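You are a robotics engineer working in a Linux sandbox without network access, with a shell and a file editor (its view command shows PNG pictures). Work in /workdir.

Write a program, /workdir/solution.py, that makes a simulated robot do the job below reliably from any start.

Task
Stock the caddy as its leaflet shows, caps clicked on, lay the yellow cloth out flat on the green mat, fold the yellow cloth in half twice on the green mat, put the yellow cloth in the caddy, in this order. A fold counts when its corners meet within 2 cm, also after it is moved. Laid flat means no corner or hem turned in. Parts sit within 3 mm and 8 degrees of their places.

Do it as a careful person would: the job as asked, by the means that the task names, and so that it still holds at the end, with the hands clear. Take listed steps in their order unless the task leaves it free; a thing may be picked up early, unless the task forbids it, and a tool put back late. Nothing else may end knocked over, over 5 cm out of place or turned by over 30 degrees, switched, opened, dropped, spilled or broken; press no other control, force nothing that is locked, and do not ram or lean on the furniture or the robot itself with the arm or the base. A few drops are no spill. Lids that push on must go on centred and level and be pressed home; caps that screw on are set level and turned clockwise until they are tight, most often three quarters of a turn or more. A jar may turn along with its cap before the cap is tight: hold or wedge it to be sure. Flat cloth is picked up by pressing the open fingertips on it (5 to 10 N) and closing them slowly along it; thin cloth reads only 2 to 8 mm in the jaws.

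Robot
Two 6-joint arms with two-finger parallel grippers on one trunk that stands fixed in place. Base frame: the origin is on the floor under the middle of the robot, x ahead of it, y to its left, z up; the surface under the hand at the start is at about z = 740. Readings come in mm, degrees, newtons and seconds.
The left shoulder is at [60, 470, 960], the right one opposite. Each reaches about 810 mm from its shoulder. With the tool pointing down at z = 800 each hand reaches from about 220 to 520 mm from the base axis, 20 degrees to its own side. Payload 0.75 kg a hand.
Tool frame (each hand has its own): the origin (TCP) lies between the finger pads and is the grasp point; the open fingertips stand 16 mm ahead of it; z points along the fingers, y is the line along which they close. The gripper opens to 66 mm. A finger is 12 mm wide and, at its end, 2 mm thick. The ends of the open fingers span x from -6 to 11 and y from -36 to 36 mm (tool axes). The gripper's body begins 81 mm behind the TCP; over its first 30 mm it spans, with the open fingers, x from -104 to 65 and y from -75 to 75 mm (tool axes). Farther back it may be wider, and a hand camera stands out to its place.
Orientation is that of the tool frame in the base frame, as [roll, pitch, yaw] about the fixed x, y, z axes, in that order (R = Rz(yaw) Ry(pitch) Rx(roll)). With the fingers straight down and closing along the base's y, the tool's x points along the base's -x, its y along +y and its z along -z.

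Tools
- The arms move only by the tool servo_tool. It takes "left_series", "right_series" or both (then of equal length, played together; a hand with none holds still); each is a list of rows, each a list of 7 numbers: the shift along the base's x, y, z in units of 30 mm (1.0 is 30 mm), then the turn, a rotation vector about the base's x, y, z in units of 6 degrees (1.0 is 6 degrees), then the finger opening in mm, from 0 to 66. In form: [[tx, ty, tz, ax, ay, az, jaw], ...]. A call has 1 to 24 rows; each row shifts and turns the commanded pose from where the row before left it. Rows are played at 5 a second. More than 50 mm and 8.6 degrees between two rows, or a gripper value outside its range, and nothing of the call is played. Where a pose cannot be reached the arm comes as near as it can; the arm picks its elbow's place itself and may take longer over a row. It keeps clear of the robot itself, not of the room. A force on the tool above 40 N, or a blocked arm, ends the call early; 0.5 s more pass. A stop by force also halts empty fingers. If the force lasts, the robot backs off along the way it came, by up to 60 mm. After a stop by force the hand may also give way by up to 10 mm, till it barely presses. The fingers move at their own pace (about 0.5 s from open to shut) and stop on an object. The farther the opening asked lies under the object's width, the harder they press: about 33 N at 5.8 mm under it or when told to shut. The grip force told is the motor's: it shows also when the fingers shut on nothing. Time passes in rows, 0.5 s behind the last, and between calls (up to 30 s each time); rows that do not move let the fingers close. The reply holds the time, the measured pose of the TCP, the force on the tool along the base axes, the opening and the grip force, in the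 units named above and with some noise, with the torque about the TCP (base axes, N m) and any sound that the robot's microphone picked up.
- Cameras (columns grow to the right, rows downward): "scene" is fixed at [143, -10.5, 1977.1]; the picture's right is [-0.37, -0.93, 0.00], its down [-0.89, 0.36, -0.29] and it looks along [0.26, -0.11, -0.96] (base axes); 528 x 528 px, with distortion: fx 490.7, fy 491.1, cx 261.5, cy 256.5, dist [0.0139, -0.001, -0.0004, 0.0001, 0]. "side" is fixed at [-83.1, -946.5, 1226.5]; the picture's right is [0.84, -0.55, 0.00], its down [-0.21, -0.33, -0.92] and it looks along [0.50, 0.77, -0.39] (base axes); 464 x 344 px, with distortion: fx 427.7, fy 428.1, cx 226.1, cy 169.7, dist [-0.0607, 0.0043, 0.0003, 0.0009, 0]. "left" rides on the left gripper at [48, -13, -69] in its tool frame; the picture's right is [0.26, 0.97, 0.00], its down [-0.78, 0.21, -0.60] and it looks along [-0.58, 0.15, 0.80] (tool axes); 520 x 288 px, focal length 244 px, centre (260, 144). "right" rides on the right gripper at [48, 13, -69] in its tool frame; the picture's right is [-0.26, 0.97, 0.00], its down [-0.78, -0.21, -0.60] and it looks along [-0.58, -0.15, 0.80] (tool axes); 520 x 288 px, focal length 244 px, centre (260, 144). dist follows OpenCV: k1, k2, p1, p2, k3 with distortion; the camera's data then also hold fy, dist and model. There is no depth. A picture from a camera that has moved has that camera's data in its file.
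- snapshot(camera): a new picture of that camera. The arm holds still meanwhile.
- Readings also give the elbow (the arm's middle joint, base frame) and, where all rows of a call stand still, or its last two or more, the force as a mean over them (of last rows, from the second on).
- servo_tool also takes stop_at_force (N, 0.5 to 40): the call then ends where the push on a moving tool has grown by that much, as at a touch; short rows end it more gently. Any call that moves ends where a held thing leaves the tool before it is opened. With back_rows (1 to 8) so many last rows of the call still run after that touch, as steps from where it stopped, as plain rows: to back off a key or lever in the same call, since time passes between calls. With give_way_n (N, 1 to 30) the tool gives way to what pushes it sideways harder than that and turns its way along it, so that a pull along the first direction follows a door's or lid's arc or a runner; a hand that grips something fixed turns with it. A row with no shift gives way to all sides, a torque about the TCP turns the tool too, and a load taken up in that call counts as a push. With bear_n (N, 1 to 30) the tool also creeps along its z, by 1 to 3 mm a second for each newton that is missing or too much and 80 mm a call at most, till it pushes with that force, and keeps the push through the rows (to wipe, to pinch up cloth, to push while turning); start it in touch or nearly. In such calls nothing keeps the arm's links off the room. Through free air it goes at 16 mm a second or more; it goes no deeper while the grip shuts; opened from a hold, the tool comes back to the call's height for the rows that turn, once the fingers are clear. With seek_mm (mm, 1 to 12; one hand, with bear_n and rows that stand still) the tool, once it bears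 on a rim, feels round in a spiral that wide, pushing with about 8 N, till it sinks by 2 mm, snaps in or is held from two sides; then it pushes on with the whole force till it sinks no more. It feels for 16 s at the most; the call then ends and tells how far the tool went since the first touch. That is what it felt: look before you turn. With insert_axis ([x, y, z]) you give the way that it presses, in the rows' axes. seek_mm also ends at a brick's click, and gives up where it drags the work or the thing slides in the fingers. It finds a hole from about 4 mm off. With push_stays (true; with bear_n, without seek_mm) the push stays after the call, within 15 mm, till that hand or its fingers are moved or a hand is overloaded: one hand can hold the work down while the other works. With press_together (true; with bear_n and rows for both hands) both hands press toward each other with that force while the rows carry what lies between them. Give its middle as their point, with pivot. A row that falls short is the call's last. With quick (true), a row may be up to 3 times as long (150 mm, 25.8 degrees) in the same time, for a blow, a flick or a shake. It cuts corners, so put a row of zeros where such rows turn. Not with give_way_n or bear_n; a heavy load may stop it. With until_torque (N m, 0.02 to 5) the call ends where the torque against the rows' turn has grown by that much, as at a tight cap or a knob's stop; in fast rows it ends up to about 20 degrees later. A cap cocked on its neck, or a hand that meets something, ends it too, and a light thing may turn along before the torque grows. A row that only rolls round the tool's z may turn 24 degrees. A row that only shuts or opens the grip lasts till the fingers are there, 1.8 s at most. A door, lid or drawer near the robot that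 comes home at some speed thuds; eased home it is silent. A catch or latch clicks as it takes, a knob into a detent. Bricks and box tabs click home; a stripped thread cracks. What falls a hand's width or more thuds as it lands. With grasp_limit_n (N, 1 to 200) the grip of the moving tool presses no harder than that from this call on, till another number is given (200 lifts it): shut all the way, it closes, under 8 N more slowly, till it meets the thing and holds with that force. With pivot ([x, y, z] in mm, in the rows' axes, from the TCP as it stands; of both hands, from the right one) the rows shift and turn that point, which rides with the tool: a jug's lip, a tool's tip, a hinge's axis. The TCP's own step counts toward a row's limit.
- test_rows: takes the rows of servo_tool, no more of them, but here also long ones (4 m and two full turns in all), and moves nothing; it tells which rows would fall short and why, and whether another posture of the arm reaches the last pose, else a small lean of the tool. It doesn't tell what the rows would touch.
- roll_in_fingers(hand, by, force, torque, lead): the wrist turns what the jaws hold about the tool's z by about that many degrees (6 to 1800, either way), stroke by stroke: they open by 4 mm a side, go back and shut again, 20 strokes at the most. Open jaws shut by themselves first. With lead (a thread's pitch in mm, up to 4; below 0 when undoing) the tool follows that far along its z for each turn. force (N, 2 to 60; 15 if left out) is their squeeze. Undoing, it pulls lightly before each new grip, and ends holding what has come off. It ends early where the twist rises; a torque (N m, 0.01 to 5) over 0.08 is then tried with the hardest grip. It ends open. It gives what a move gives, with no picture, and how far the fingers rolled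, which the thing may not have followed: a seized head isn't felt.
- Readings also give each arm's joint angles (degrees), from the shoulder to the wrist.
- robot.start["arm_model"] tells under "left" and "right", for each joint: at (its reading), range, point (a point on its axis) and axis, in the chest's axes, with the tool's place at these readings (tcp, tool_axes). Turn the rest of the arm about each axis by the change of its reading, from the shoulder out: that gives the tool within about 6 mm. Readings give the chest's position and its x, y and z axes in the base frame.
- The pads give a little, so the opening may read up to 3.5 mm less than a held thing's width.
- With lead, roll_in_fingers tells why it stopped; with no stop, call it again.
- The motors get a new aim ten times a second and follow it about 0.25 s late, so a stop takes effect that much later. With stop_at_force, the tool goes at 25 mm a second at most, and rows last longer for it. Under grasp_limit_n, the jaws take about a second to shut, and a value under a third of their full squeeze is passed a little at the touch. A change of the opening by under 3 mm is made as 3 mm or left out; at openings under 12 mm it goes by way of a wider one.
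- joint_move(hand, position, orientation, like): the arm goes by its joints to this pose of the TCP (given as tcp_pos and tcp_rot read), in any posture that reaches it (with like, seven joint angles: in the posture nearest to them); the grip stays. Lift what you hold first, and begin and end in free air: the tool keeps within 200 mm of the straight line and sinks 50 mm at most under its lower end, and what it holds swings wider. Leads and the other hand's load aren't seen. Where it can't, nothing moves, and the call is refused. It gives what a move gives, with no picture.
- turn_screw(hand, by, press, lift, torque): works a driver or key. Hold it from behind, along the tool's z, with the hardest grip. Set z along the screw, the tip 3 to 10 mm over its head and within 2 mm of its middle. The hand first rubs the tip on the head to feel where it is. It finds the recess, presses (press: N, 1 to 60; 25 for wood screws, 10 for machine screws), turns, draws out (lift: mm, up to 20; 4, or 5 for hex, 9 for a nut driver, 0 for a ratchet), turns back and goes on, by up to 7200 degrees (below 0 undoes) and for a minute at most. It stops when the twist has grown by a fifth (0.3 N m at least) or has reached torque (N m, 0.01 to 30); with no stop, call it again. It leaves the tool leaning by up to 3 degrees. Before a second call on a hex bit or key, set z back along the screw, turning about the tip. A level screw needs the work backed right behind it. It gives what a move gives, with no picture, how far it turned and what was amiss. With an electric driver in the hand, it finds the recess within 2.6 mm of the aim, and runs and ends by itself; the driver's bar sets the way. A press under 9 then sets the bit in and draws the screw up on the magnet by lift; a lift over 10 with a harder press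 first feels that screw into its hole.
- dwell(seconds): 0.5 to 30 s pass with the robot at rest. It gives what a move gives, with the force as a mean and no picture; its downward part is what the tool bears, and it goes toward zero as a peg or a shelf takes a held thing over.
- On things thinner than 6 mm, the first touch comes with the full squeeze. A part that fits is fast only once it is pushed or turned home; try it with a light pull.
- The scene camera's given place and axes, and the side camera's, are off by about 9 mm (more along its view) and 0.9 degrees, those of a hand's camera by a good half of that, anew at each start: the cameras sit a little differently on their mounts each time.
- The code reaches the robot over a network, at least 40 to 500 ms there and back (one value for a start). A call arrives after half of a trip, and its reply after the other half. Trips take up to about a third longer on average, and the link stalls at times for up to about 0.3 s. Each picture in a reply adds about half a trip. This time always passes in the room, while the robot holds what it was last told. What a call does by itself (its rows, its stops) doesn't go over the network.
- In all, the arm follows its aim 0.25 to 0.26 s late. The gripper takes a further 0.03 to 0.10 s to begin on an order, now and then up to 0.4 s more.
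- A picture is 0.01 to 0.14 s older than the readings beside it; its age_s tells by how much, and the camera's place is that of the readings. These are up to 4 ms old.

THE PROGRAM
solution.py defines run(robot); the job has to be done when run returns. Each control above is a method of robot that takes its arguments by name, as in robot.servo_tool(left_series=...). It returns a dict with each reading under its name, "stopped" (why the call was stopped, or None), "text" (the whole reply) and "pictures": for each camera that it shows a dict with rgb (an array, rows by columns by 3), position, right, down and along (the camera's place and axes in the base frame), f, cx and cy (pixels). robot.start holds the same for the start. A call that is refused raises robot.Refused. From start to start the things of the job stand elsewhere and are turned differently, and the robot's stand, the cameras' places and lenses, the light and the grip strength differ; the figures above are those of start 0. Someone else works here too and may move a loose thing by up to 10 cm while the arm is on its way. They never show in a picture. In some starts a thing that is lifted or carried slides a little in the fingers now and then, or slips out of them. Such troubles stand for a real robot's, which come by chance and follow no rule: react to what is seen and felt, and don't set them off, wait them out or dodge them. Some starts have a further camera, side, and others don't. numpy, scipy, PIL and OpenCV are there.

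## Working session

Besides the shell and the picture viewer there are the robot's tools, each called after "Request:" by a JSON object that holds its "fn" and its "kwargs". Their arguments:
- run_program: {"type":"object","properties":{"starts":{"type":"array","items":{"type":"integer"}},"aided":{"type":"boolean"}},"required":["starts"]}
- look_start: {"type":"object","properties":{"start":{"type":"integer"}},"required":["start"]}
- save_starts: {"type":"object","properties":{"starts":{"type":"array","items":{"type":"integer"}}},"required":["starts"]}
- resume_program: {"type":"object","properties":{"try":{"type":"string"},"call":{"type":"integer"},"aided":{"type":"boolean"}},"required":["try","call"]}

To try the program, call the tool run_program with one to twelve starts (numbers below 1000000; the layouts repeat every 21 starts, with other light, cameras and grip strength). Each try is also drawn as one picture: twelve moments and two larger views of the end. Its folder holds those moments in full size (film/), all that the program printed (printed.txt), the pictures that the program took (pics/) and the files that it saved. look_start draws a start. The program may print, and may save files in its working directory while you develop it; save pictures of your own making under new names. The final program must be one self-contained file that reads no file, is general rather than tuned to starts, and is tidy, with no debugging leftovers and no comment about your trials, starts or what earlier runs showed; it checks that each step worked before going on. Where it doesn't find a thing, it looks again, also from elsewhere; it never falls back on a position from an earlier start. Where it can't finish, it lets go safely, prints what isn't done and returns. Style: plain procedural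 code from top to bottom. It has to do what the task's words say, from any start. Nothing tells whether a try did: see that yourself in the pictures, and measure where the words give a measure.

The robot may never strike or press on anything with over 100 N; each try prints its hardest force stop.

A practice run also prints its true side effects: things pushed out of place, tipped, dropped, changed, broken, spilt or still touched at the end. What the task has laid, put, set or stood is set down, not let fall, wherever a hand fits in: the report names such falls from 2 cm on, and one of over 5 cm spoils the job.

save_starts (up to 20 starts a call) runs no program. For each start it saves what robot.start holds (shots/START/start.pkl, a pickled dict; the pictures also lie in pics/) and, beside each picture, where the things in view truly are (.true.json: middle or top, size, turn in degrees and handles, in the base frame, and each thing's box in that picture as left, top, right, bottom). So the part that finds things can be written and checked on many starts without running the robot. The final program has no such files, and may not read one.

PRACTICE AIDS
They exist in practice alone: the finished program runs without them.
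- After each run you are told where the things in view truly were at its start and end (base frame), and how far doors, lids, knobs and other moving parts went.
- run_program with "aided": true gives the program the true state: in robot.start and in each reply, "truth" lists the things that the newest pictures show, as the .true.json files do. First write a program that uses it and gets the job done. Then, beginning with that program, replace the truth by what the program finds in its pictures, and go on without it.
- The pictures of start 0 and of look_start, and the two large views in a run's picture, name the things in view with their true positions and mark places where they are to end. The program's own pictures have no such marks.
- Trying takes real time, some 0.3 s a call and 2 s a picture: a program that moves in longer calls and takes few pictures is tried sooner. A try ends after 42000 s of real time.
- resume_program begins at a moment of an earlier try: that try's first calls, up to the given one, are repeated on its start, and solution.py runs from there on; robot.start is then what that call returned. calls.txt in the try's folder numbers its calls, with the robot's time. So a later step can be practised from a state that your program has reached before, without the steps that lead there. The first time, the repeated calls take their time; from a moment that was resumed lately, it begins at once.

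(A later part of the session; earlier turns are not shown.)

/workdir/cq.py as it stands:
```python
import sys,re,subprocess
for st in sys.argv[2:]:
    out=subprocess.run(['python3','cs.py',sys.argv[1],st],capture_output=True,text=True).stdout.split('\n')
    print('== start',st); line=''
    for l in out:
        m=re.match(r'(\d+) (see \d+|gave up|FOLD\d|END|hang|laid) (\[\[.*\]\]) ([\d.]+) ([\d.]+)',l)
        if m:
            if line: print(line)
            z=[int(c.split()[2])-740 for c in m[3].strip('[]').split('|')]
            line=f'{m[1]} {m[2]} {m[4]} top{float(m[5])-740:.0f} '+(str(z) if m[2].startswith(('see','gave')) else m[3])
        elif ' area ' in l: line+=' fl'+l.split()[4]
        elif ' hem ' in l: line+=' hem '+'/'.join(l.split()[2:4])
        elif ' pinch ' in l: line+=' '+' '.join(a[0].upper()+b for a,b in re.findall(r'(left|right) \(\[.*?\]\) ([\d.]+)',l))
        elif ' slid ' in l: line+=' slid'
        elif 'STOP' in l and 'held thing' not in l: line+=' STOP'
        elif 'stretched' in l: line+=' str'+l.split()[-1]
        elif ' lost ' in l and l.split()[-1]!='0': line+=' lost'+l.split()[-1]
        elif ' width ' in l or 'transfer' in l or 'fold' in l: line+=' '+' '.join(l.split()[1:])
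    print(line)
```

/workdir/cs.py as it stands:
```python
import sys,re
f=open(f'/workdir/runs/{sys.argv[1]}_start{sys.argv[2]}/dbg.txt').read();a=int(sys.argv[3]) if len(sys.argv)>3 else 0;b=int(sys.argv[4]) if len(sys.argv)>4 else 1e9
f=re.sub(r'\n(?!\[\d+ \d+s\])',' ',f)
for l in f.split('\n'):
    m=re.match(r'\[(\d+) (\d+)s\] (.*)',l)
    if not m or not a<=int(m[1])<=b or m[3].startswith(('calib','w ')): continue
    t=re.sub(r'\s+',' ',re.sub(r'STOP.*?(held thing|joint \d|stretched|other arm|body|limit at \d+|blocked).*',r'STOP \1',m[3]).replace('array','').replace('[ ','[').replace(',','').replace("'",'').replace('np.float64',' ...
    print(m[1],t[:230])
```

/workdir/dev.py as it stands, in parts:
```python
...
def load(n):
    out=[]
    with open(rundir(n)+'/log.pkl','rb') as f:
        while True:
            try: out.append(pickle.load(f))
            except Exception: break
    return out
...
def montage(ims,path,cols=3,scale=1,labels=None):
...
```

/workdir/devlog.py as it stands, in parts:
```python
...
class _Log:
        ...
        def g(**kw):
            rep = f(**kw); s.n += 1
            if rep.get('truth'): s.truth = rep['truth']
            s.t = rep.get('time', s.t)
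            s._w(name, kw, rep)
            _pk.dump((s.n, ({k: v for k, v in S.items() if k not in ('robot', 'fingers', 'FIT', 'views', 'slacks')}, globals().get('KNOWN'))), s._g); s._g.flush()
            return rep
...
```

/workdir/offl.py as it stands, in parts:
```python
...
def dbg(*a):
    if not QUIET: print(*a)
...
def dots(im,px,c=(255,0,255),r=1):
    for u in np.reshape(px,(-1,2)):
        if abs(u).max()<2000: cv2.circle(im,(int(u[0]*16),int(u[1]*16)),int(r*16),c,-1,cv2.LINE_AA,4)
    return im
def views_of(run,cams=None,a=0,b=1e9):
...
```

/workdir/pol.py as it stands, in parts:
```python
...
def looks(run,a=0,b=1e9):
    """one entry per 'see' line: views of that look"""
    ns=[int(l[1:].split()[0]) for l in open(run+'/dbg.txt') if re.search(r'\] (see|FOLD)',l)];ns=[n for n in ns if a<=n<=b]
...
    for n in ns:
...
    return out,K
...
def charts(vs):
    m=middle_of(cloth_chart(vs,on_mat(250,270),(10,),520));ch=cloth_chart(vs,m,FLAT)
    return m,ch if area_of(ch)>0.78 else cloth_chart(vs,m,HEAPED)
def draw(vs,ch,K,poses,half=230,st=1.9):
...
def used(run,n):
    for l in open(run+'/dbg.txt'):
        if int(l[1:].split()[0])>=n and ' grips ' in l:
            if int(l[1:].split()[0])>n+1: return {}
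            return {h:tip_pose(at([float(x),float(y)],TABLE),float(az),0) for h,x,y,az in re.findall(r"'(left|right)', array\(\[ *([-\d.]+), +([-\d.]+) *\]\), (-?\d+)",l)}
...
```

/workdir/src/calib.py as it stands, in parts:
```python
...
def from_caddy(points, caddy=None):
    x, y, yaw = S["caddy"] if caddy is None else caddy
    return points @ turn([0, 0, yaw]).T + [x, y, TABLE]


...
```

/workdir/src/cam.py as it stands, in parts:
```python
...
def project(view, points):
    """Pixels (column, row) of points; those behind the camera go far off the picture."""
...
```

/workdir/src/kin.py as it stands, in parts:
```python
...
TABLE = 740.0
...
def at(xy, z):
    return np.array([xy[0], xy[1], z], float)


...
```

View /workdir/v/a.jpg

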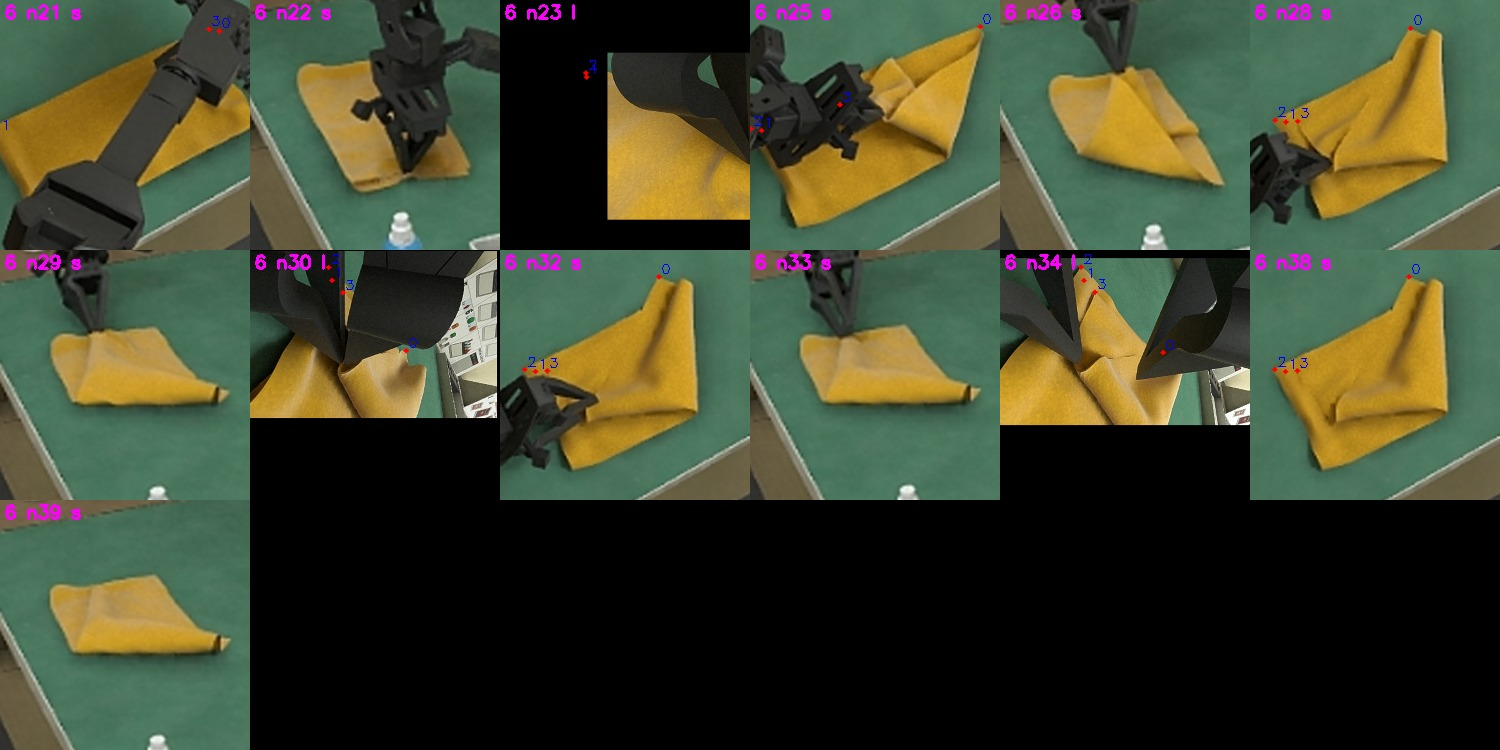

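```bash
cd /workdir
cat > rs.py <<'E'
# rs.py RUN.. : two-hand rounds: which true corners were held, and what came of it
import sys,re,glob,subprocess,numpy as np
def arr(s): return np.array([[float(v) for v in c.split()] for c in s.strip('[]').split('|')])
rows=[]
for run in sys.argv[1:]:
  for d in sorted(glob.glob(f'runs/{run}_start*')):
    st=d.split('start')[1]
    out=subprocess.run(['python3','cs.py',run,st],capture_output=True,text=True).stdout.split('\n');R=[]
    for l in out:
        m=re.match(r'(\d+) (see \d+|gave up|FOLD\d|END) (\[\[.*\]\]) ([\d.]+) ([\d.]+)',l)
        if m: R.append(dict(tag=m[2],c=arr(m[3]),a=float(m[4]),p={},slid=0,s=0))
        elif R and ' pinch ' in l:
            for h,p,w in re.findall(r'(left|right) \(\[(.*?)\]\) ([\d.]+)',l): R[-1]['p'][h]=(np.array(p.split(),float),float(w))
        elif R and ' slid ' in l: R[-1]['slid']+=1
        elif R and 'stretched' in l: R[-1]['s']=l.split()[-1]
    for i,(a,b) in enumerate(zip(R,R[1:])):
        if a['tag'].startswith('see') and b['tag'].startswith(('see','gave')) and len(a['p'])==2 and min(w for p,w in a['p'].values())>1:
            k=[];ds=[]
            for h in('left','right'):
                D=np.linalg.norm(a['c'][:,:2]-a['p'][h][0][:2],axis=1);k.append(D.argmin());ds.append(D.min())
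            rel=('same','adj','diag','adj')[(k[0]-k[1])%4]
            sd=np.linalg.norm(b['c'][:,:2]-np.roll(b['c'],-1,0)[:,:2],axis=1)
            j=k[0] if (k[1]-k[0])%4==1 else k[1]
            rows.append((rel,max(ds),f"{run}/{st}/{a['tag'][4:]} {rel} d{ds[0]:.0f},{ds[1]:.0f} w{a['p']['left'][1]},{a['p']['right'][1]} s{a['s']} {a['a']}->{b['a']} sides(held first) {np.roll(sd,-j).round().astype(int)}"))
for r in sorted(rows): print(r[2])
E
python3 rs.py 022 032
```

```text
032/29/9 adj d15,23 w3.1,2.3 s221 0.41->0.73 sides(held first) [232 203 273 225]
032/33/10 adj d24,13 w9.0,2.9 s226 0.37->0.65 sides(held first) [233 224 131 175]
032/41/1 adj d16,28 w11.1,4.9 s336 0.29->0.42 sides(held first) [192 177 217 222]
032/30/2 adj d18,29 w7.5,2.1 s220 0.53->0.91 sides(held first) [218 250 249 234]
022/9/8 adj d34,31 w6.6,2.4 s260 0.95->0.86 sides(held first) [279 258 295 257]
032/32/9 adj d34,28 w2.0,2.6 s274 0.44->0.65 sides(held first) [249 267  98 286]
032/25/3 adj d36,22 w1.8,2.1 s299 0.35->0.49 sides(held first) [219 233 250 215]
032/34/9 adj d14,37 w12.1,3.7 s159 0.67->0.67 sides(held first) [159 246 248 213]
022/13/2 adj d37,34 w2.4,4.9 s269 0.59->0.89 sides(held first) [292 258 286 254]
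022/7/3 adj d34,37 w2.2,7.3 s268 0.59->0.86 sides(held first) [292 254 290 258]
032/24/10 adj d38,35 w2.9,3.0 s223 0.41->0.43 sides(held first) [194 205 183 219]
022/6/1 adj d30,38 w9.5,2.5 s217 0.52->0.92 sides(held first) [242 279 286 262]
032/41/7 adj d39,36 w2.4,2.4 s260 0.96->0.86 sides(held first) [288 253 267 259]
022/14/6 adj d35,39 w2.6,2.6 s270 0.62->0.87 sides(held first) [294 243 287 255]
032/39/8 adj d24,39 w2.2,2.6 s225 0.35->0.89 sides(held first) [215 266 276 252]
022/3/1 adj d39,38 w3.1,2.6 s250 0.4->0.87 sides(held first) [283 259 296 264]
032/30/11 adj d25,40 w6.3,7.2 s307 0.33->0.38 sides(held first) [232 111 216 203]
032/33/1 adj d40,29 w5.8,2.6 s226 0.32->0.61 sides(held first) [274 194 277  73]
032/38/2 adj d18,40 w3.5,2.7 s204 0.62->0.71 sides(held first) [237 281 274 160]
022/5/3 adj d40,11 w2.8,3.1 s224 0.46->0.51 sides(held first) [257 265 277 276]
032/25/9 adj d40,41 w2.1,2.1 s231 0.99->0.94 sides(held first) [283 252 283 294]
022/5/8 adj d27,41 w3.4,2.2 s256 0.99->0.71 sides(held first) [283 193 244 255]
032/25/5 adj d42,33 w15.9,11.4 s239 0.33->0.86 sides(held first) [262 251 277 284]
032/30/6 adj d42,38 w2.4,2.4 s262 0.97->0.81 sides(held first) [279 168 255 243]
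022/7/1 adj d43,39 w7.0,2.2 s238 0.49->0.6 sides(held first) [245 146 183 265]
032/38/4 adj d43,39 w9.2,13.5 s232 0.3->0.43 sides(held first) [278 284 239 266]
032/32/7 adj d38,44 w2.6,2.6 s289 0.46->0.39 sides(held first) [276 241 170  61]
022/5/6 adj d45,28 w1.7,2.8 s198 0.4->0.91 sides(held first) [292 240 269 278]
022/9/4 adj d45,27 w9.4,2.4 s216 0.5->0.86 sides(held first) [254 288 270 250]
032/39/5 adj d14,48 w2.9,2.2 s291 0.46->0.54 sides(held first) [253 148 260 253]
022/9/6 adj d35,48 w2.4,2.4 s251 0.98->0.86 sides(held first) [279 270 278 256]
022/2/7 adj d49,30 w2.8,2.8 s167 0.41->0.45 sides(held first) [237 231 274 254]
032/41/3 adj d50,33 w5.4,2.4 s232 0.45->0.79 sides(held first) [286 235 237 260]
032/23/3 adj d34,50 w2.7,3.1 s246 0.44->0.51 sides(held first) [237 110 157 260]
022/2/2 adj d50,9 w8.4,4.0 s355 0.33->0.36 sides(held first) [282 223 167 154]
032/34/8 adj d52,22 w12.4,2.5 s203 0.41->0.67 sides(held first) [179 255 216 218]
022/14/1 adj d53,14 w10.7,3.2 s252 0.36->0.44 sides(held first) [273  62 206 206]
032/38/9 adj d54,4 w6.5,3.0 s226 0.53->0.66 sides(held first) [280 198 262 145]
022/13/1 adj d39,55 w3.1,3.5 s247 0.47->0.59 sides(held first) [219 178 298  90]
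032/25/5 adj d44,57 w2.1,7.0 s254 0.3->0.41 sides(held first) [274 118 218 234]
032/32/5 adj d58,27 w10.2,3.0 s200 0.32->0.43 sides(held first) [243 267 243 241]
032/38/5 adj d60,32 w2.4,3.8 s201 0.43->0.44 sides(held first) [258 221 257 257]
032/41/7 adj d61,39 w2.7,3.2 s162 0.51->0.55 sides(held first) [237 227 114 218]
032/29/11 adj d62,48 w13.5,2.6 s230 0.41->0.65 sides(held first) [273 188 244 109]
022/14/5 adj d65,39 w2.9,2.9 s239 0.49->0.62 sides(held first) [250  82 256 261]
022/7/2 adj d67,41 w3.7,2.2 s214 0.6->0.59 sides(held first) [237  91 283 254]
022/11/7 adj d68,26 w2.4,3.6 s177 0.41->0.42 sides(held first) [240 242 254 239]
032/38/6 adj d69,14 w10.3,4.9 s183 0.44->0.4 sides(held first) [276 196 220 244]
032/24/8 adj d72,41 w2.5,2.5 s236 0.34->0.67 sides(held first) [262  86 256 257]
022/2/3 adj d82,39 w4.7,2.5 s196 0.36->0.74 sides(held first) [183 262 271 282]
022/14/4 adj d71,83 w7.0,11.9 s260 0.41->0.49 sides(held first) [200  62 186 101]
022/2/5 adj d85,12 w2.5,4.3 s185 0.43->0.42 sides(held first) [245 232 259 276]
032/38/1 adj d31,87 w8.9,3.2 s212 0.43->0.62 sides(held first) [213 221 261 118]
022/10/5 adj d129,129 w2.7,3.6 s288 0.26->0.26 sides(held first) [ 81 174 136  53]
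022/10/4 adj d125,133 w3.6,3.6 s325 0.26->0.26 sides(held first) [ 81 174 136  53]
022/1/2 adj d141,44 w4.5,2.4 s229 0.27->0.27 sides(held first) [146  71  82 183]
022/1/6 adj d34,147 w2.4,3.1 s206 0.27->0.27 sides(held first) [ 82 183 146  71]
022/1/3 adj d148,51 w15.0,11.2 s215 0.27->0.27 sides(held first) [ 71  82 183 146]
022/10/6 adj d157,115 w2.5,2.9 s324 0.26->0.26 sides(held first) [ 81 174 136  53]
022/10/7 adj d122,173 w2.7,3.6 s331 0.26->0.26 sides(held first) [ 81 174 136  53]
022/1/8 adj d102,192 w2.4,2.4 s237 0.27->0.27 sides(held first) [ 71  82 183 146]
022/19/7 adj d197,185 w3.0,2.4 s262 0.23->0.23 sides(held first) [ 71 184 169  71]
022/1/5 adj d224,42 w10.8,2.8 s257 0.27->0.27 sides(held first) [ 71  82 183 146]
022/19/2 adj d234,172 w3.8,6.1 s289 0.23->0.23 sides(held first) [ 71 184 169  71]
022/19/3 adj d238,159 w2.7,3.8 s292 0.23->0.23 sides(held first) [ 71 184 169  71]
022/19/1 adj d288,94 w6.1,1.9 s328 0.23->0.23 sides(held first) [ 71  71 184 169]
032/33/2 diag d28,19 w5.8,2.6 s256 0.61->0.52 sides(held first) [278  64 278 171]
032/31/11 diag d27,38 w8.2,2.3 s287 0.35->0.46 sides(held first) [246 273 232 250]
032/25/1 diag d35,39 w10.1,2.3 s312 0.32->0.34 sides(held first) [263  62  38 239]
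022/9/3 diag d40,37 w3.1,2.8 s342 0.71->0.5 sides(held first) [255 258 223 228]
022/9/2 diag d24,41 w2.8,2.4 s182 0.38->0.71 sides(held first) [292 245 182 210]
022/11/4 diag d24,42 w10.6,2.9 s315 0.37->0.35 sides(held first) [227 163 160 146]
032/25/9 diag d12,42 w16.4,5.7 s336 0.35->0.3 sides(held first) [142 187 258  48]
032/31/7 diag d28,42 w2.0,8.9 s337 0.29->0.43 sides(held first) [268 168 261 215]
022/11/8 diag d33,44 w2.9,6.7 s343 0.42->0.38 sides(held first) [211 147 153 244]
032/33/11 diag d45,12 w5.6,2.9 s266 0.65->0.55 sides(held first) [247 244 121 164]
032/24/1 diag d41,45 w9.8,2.2 s355 0.53->0.44 sides(held first) [270 243 207 268]
032/33/5 diag d24,47 w4.6,2.4 s276 0.35->0.46 sides(held first) [273 202 222 265]
022/11/3 diag d27,47 w10.8,2.4 s322 0.46->0.37 sides(held first) [210 156 213 158]
022/5/1 diag d11,48 w2.2,2.2 s319 0.31->0.43 sides(held first) [258 222 172 270]
022/2/4 diag d48,40 w2.2,3.1 s363 0.74->0.43 sides(held first) [197 288 250 178]
032/29/5 diag d21,48 w9.1,2.9 s297 0.42->0.39 sides(held first) [228 220 165 175]
032/24/5 diag d49,49 w8.2,2.5 s257 0.43->0.48 sides(held first) [162 132 170 219]
032/23/1 diag d17,51 w2.4,3.7 s286 0.28->0.56 sides(held first) [185 180 199 288]
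022/2/6 diag d33,52 w2.2,3.1 s349 0.42->0.41 sides(held first) [159 241 252 186]
022/5/2 diag d40,53 w7.3,2.8 s337 0.43->0.46 sides(held first) [173 254 286 183]
022/11/5 diag d6,54 w8.2,2.2 s292 0.35->0.39 sides(held first) [263 192 205 212]
022/11/6 diag d58,43 w2.9,12.0 s311 0.39->0.41 sides(held first) [240 234 237 231]
032/34/6 diag d32,60 w2.5,2.8 s320 0.43->0.44 sides(held first) [250 230 207 231]
022/2/8 diag d67,40 w4.0,3.4 s279 0.45->0.41 sides(held first) [230 206 196 258]
032/23/7 diag d62,72 w2.4,3.4 s298 0.4->0.48 sides(held first) [281 190 264 161]
022/5/5 diag d72,45 w3.1,1.7 s318 0.52->0.4 sides(held first) [216 231 238 249]
032/39/6 diag d34,74 w2.9,2.2 s299 0.54->0.52 sides(held first) [258 162 277 242]
032/38/11 diag d75,38 w9.7,11.9 s294 0.34->0.46 sides(held first) [281 172 182 253]
032/41/6 diag d13,81 w6.5,2.7 s261 0.37->0.51 sides(held first) [257 235 246 149]
022/5/4 diag d82,37 w4.2,2.0 s306 0.51->0.52 sides(held first) [239 221 231 286]
032/39/3 diag d49,82 w2.9,2.9 s303 0.42->0.39 sides(held first) [207  68  95 293]
032/32/11 diag d38,89 w10.9,7.6 s240 0.51->0.45 sides(held first) [ 91 272 250 181]
032/31/2 diag d35,94 w14.9,2.3 s307 0.43->0.47 sides(held first) [202 203 184 284]
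032/38/7 diag d106,54 w5.1,4.3 s248 0.4->0.3 sides(held first) [167 225 213 169]
022/10/3 diag d109,56 w3.1,2.3 s345 0.26->0.26 sides(held first) [136  53  81 174]
022/10/2 same d169,51 w3.4,3.6 s142 0.26->0.26 sides(held first) [ 53  81 174 136]
022/10/8 same d169,17 w4.4,4.2 s206 0.26->0.26 sides(held first) [ 81 174 136  53]
022/10/1 same d186,65 w3.8,2.7 s280 0.26->0.26 sides(held first) [ 53  81 174 136]
022/1/1 same d247,51 w9.8,2.4 s253 0.27->0.27 sides(held first) [ 71  82 183 146]
022/19/8 same d278,92 w2.4,2.2 s238 0.23->0.23 sides(held first) [ 71 184 169  71]
```

```bash
cd /workdir && cat pol.py; for a in "022 5" "022 9" "032 25" "032 30" "032 39" "032 41"; do python3 cq.py $a | grep -E "==| 0\.(8|9)[0-9]* top| 1\.0 top"; done
```

```text
# pol.py RUN START[:from:to]... : run the grip choice offline on logged looks -> v/a.jpg
from offl import *
import sys,time,re,ast
def looks(run,a=0,b=1e9):
    """one entry per 'see' line: views of that look"""
    ns=[int(l[1:].split()[0]) for l in open(run+'/dbg.txt') if re.search(r'\] (see|FOLD)',l)];ns=[n for n in ns if a<=n<=b]
    V,K=views_of(run,['left','right','scene'],min(ns)-16,max(ns));out=[]
    for n in ns:
        vs=[v for v in V if n-16<=v['n']<=n];i=max(i for i,v in enumerate(vs) if v['name']=='scene');out.append(vs[i:])
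    return out,K
def truth_of(vs,K):
    c=[t for v in vs for t in v['truth'] or [] if t['name']=='yellow cloth']
    return from_caddy(np.array(c[-1]['own_corners'])-at(K['c0'],TABLE),K.get('caddy0')) if c else None
def charts(vs):
    m=middle_of(cloth_chart(vs,on_mat(250,270),(10,),520));ch=cloth_chart(vs,m,FLAT)
    return m,ch if area_of(ch)>0.78 else cloth_chart(vs,m,HEAPED)
def draw(vs,ch,K,poses,half=230,st=1.9):
    v=vs[-2];m=middle_of(ch);s=np.arange(-half,half,st);X,Y=np.meshgrid(m[0]-s,m[1]-s,indexing='ij')
    im=cv2.remap(v['rgb'],project(v,np.dstack([X,Y,np.full_like(X,746)])).astype(np.float32),None,cv2.INTER_CUBIC)
    g=im.astype(np.float32);L=g[...,0];y=(g[...,0]>g[...,2]*1.5)&(g[...,0]>g[...,1])
    if y.sum()>100:
        lo,hi=np.percentile(L[y],(1,99.5));g[y]=(np.clip((L[y]-lo)/(hi-lo+1e-3),0,1)[:,None]*0.7+0.3)*[255,225,90]
    im=np.ascontiguousarray(g.astype(np.uint8))
    f=lambda p:np.stack([m[1]-p[...,1]+half,m[0]-p[...,0]+half],-1)/st
    o=outline_of(ch);dots(im,f(o[::3]),(255,255,255),.5)
    for i,c in tips_of(o): u=f(o[i]);cv2.putText(im,'%d'%c,(int(u[0]),int(u[1])),0,.33,(0,255,255),1)
    c=truth_of(vs,K)
    if c is not None:
        for i,q in enumerate(c): u=f(q);dots(im,u,(0,0,0),2.5);cv2.putText(im,'ABCD'[i],(int(u[0])-11,int(u[1])-3),0,.4,(0,0,0),1)
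    for h,(p,R) in (poses or {}).items(): dots(im,f(np.array([p+R@[5,y,16] for y in(-23,23)])),(255,0,0) if h=='left' else (0,80,255),2.5)
    return im
def used(run,n):
    for l in open(run+'/dbg.txt'):
        if int(l[1:].split()[0])>=n and ' grips ' in l:
            if int(l[1:].split()[0])>n+1: return {}
            return {h:tip_pose(at([float(x),float(y)],TABLE),float(az),0) for h,x,y,az in re.findall(r"'(left|right)', array\(\[ *([-\d.]+), +([-\d.]+) *\]\), (-?\d+)",l)}
if __name__=='__main__':
    ims=[];lab=[];import offl;offl.QUIET=True
    for spec in sys.argv[2:]:
        st,*ab=map(int,spec.split(':'));run=f'runs/{sys.argv[1]}_start{st}';sets,K=looks(run,*ab)
        for vs in sets:
            m,ch=charts(vs);poses=used(run,vs[-1]['n'])
            if os.environ.get('NEW'): b=best_pair(ch,[]);poses=b and b[0]
            ims.append(draw(vs,ch,K,poses));lab.append(f"{st}/{vs[-1]['n']}")
    montage(ims,'v/a.jpg',cols=int(os.environ.get('COLS',7)),labels=lab)
== start 5
184 see 7 0.91 top24 [11, 1, 2, 1] fl16.2 slid
196 see 8 0.99 top14 [11, 1, 5, -1] fl12.3 hem 79/False L3.4 R2.2 str256
== start 9
132 see 5 0.86 top28 [3, 1, 3, 11] fl24.5 slid
144 see 6 0.98 top14 [6, 1, 3, 12] fl43.1 hem 179/False L2.4 R2.4 str251
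165 see 7 0.86 top30 [6, 1, 1, 13] fl24.6 slid
177 see 8 0.95 top15 [12, 2, 3, 14] fl45.4 hem 43/False L6.6 R2.4 str260
198 gave up 0.86 top33 [1, 2, 4, 9] fl16.6
== start 25
395 see 6 0.86 top30 [1, 1, 3, 1] fl18.3 slid
407 see 7 0.99 top16 [1, 12, 3, 1] fl12.4 slid
419 see 8 0.95 top15 [1, 13, 3, 1] fl9.7 slid
431 see 9 0.99 top14 [1, 12, 3, 1] fl10.5 hem 38/(np.False_ L2.1 R2.1 str231
452 see 10 0.94 top26 [1, 7, 4, 1] fl14.3 slid
464 see 11 0.99 top11 [1, 7, 3, 1] fl13.0 slid
476 see 12 1.0 top11 [1, 5, 4, 1] fl7.3 L2.6 R2.6
== start 30
302 see 3 0.91 top21 [1, 11, 1, 4] fl38.1 slid
314 see 4 0.96 top14 [1, 11, 1, 4] fl34.6 slid
326 see 5 0.96 top14 [1, 11, 1, 4] fl34.8 slid
338 see 6 0.97 top14 [1, 14, 1, 4] fl34.4 hem 93/(np.False_ L2.4 R2.4 str262
359 see 7 0.81 top29 [1, 14, 3, 1] fl21.8 slid
371 see 8 0.92 top18 [1, 14, 1, 1] fl14.2 slid
383 see 9 0.91 top18 [1, 14, 1, 1] fl12.9 hem 260/None L2.7
== start 39
486 see 9 0.89 top22 [1, 6, 1, 15] fl36.7 slid
498 see 10 0.97 top20 [1, 11, 1, 7] fl23.0 STOP slid
510 see 11 0.95 top20 [1, 12, 1, 6] fl24.8 slid
522 see 12 0.98 top17 [1, 12, 1, 5] fl21.4 hem 119/(np.False_ L3.2 R2.6 str238
541 END 0.82 top30 [[604 125 741|617 -120 741|363 -127 741|372 160 746]]
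== start 41
342 see 5 0.93 top23 [1, 8, 1, 1] fl15.0 slid
354 see 6 0.93 top24 [1, 8, 1, 3] fl11.9 slid
366 see 7 0.96 top25 [1, 8, 1, 2] fl15.8 hem 106/(np.False_ L2.4 R2.4 str260
387 see 8 0.86 top28 [12, 8, 1, 1] fl11.5 slid
399 see 9 0.99 top15 [9, 8, 1, 2] fl8.3 slid
411 see 10 0.99 top16 [10, 8, 1, 2] fl7.8 L2.4 R2.4
```

```bash
cd /workdir && cat > nf.py <<'E'
# nf.py RUN:START:from:to ... : orthophotos of looks, larger
from pol import *
import offl;offl.QUIET=True
ims=[];lab=[]
for spec in sys.argv[1:]:
    r,st,a,b=spec.split(':');run=f'runs/{r}_start{st}';L=[l for l in open(run+'/dbg.txt') if '] see' in l]
    t=lambda l:int(l.split()[1][:-2]);ns=[int(l[1:].split()[0]) for l in L if int(a)<=t(l)<=int(b)]
    sets,K=looks(run,min(ns),max(ns))
    for vs in sets:
        m,ch=charts(vs);ims.append(draw(vs,ch,K,used(run,vs[-1]['n']),190,1.45));lab.append(f"{st}/{vs[-1]['n']}")
montage(ims,'v/a.jpg',cols=int(os.environ.get('COLS',6)),labels=lab)
E
python3 nf.py 022:5:184:196 022:9:132:177 032:25:395:476 032:39:486:522 032:41:342:411
```

```text
Traceback (most recent call last):
  File "/workdir/nf.py", line 8, in <module>
    sets,K=looks(run,min(ns),max(ns))
                     ~~~^^^^
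ValueError: min() iterable argument is empty
```

View /workdir/v/a.jpg

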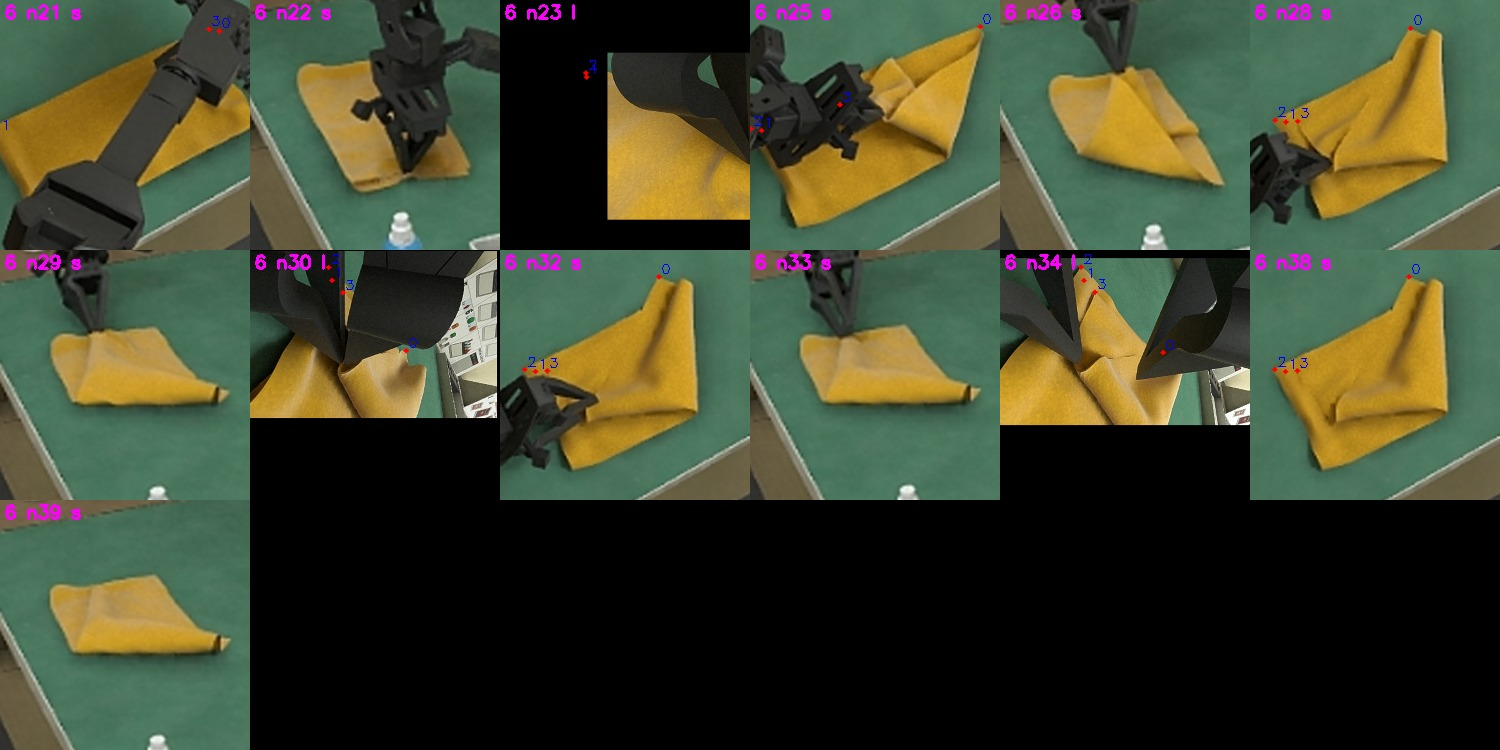

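```bash
cd /workdir && sed -i 's/t=lambda l:int(l.split()\[1\]\[:-2\])/t=lambda l:int(l[1:].split()[0])/' nf.py && python3 nf.py 022:5:184:196 022:9:132:177 032:25:395:476 032:39:486:522 032:41:342:411 && echo ok
```

```text
ok
```

View /workdir/v/a.jpg

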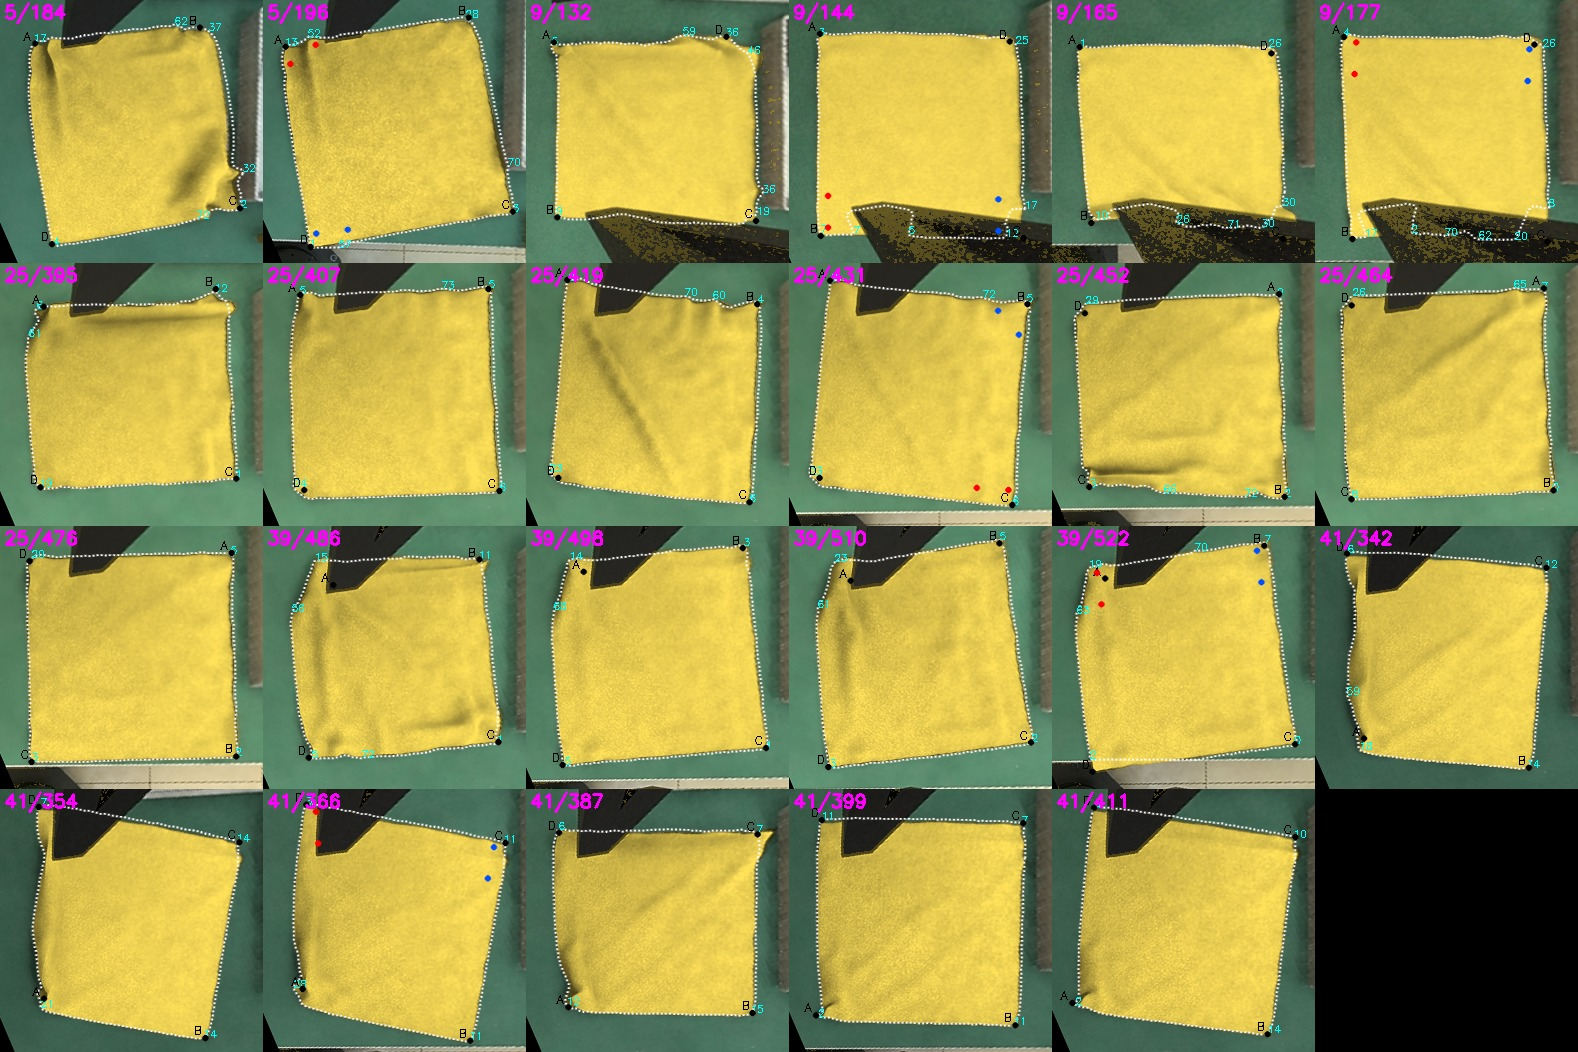

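```bash
cd /workdir && cat > kc.py <<'E'
# kc.py RUN:START:from:to:corner ... : hand-camera close-ups of one true corner
from offl import *
import sys,os
ims=[];lab=[]
for spec in sys.argv[1:]:
    r,st,a,b,k=spec.split(':');V,K=views_of(f'runs/{r}_start{st}',['left','right'],int(a),int(b));got=[]
    for v in V:
        c=[t for t in v['truth'] or [] if t['name']=='yellow cloth']
        if not c: continue
        q=from_caddy(np.array(c[0]['own_corners'])-at(K['c0'],TABLE),K.get('caddy0'))[int(k)];d=(q-v['t'])@v['R'][:,2];u=project(v,q)
        if d<50 or not(15<u[0]<505 and 15<u[1]<273) or not v['free'][int(u[1]),int(u[0])]: continue
        s=-110/(55*v['f'][0]/d);M=np.array([[s,0,110-u[0]*s],[0,s,110-u[1]*s]]);im=cv2.warpAffine(v['rgb'],M,(220,220),flags=cv2.INTER_CUBIC);dots(im,(110,110),(255,0,0),1.5)
        got.append((d,v['n'],im,f"{st} n{v['n']} {d:.0f}"))
    got=sorted(sorted(got,key=lambda g:g[0])[:int(os.environ.get('N',7))],key=lambda g:g[1])
    ims+=[g[2] for g in got];lab+=[g[3] for g in got]
montage(ims,'v/a.jpg',cols=7,labels=lab)
E
python3 kc.py 032:25:385:480:3 032:39:478:540:0 032:41:335:415:0 022:9:125:198:3 032:30:295:385:1 && echo ok
```

```text
ok
```

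View /workdir/v/a.jpg

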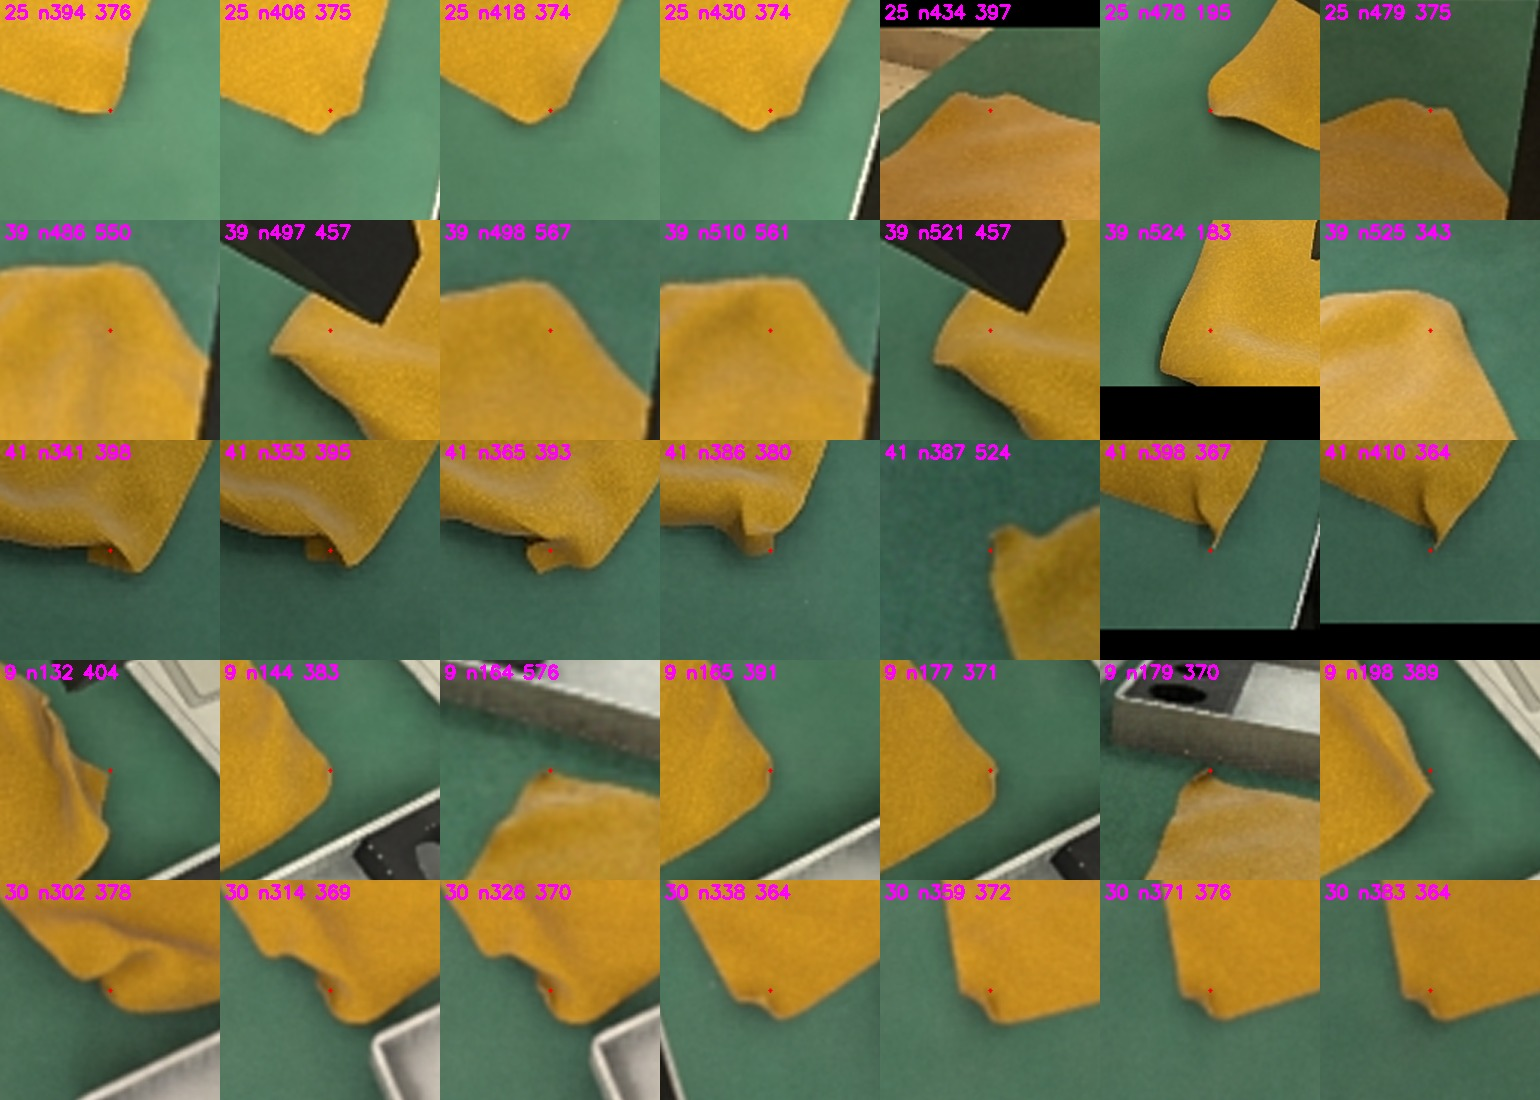

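```bash
cd /workdir
awk '$1>=386 && $1<=453 {print $1,$2,$3}' runs/032_start25/calls.txt | awk '{printf "%s:%.1f(%s) ", $1, $2-p, substr($3,1,4); p=$2} END{print ""}'; python3 - <<'E'
from dev import *
L=load('runs/032_start25')
print([(n,len(next(iter(v for k,v in kw.items() if 'series' in k),[]))) for n,name,kw,r in L if 427<=n<=453 and name=='servo_tool'])
E
cat t29.py
```

```text
386:558.7(s) 387:4.8(s) 388:2.2(s) 389:1.1(s) 390:1.4(s) 391:3.0(s) 392:0.1(s) 393:3.1(s) 394:0.1(s) 395:0.1(s) 396:2.7(s) 397:1.5(s) 398:0.9(s) 399:0.8(s) 400:1.2(s) 401:2.3(s) 402:1.4(s) 403:2.8(s) 404:0.1(s) 405:3.1(s) 406:0.1(s) 407:0.1(s) 408:3.5(s) 409:1.5(s) 410:1.0(s) 411:0.8(s) 412:1.2(s) 413:2.1(s) 414:1.5(s) 415:2.8(s) 416:0.1(s) 417:3.0(s) 418:0.1(s) 419:0.1(s) 420:3.3(s) 421:1.5(s) 422:0.8(s) 423:0.8(s) 424:1.2(s) 425:2.2(s) 426:1.4(s) 427:3.0(s) 428:0.1(s) 429:3.3(s) 430:0.1(s) 431:0.1(s) 432:3.7(s) 433:0.5(s) 434:0.1(s) 435:2.0(s) 436:0.8(s) 437:0.9(s) 438:1.2(s) 439:5.2(s) 440:1.0(s) 441:5.2(s) 442:0.8(s) 443:0.8(s) 444:5.3(s) 445:1.7(s) 446:1.0(s) 447:1.4(s) 448:3.1(s) 449:0.1(s) 450:3.1(s) 451:0.1(s) 452:0.1(s) 453:4.0(s) 
[(427, 12), (429, 11), (432, 12), (435, 3), (436, 1), (437, 1), (438, 3), (439, 11), (440, 2), (441, 23), (442, 1), (443, 1), (444, 23), (445, 4), (446, 2), (447, 4), (448, 12), (450, 11), (453, 15)]
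from pol import *
import offl; offl.QUIET=True
sets,K=looks('runs/032_start29',280,470)
for vs in sets:
    m,ch=charts(vs);depth=depth_map(ch);out=[]
    for cost,a,b,clean in likely_hems(outline_of(ch),[])[:3]:
        for order in (1,-1):
            tips=dict(zip(HANDS,(a,b)[::order]));along=unit(tips['right']-tips['left'])
            if along[1]<0.2:
                g={h:top_grip(h,depth,tips[h],heading(s*along),range(-60,61,15)) for h,s in LEFTWARD.items()}
                out.append((round(cost),round(np.linalg.norm(a-b)),round(heading(along)),[round(x[0]) for x in g.values()],round(hands_apart({h:x[1] for h,x in g.items()}))))
    print(vs[-1]['n'],out)
```

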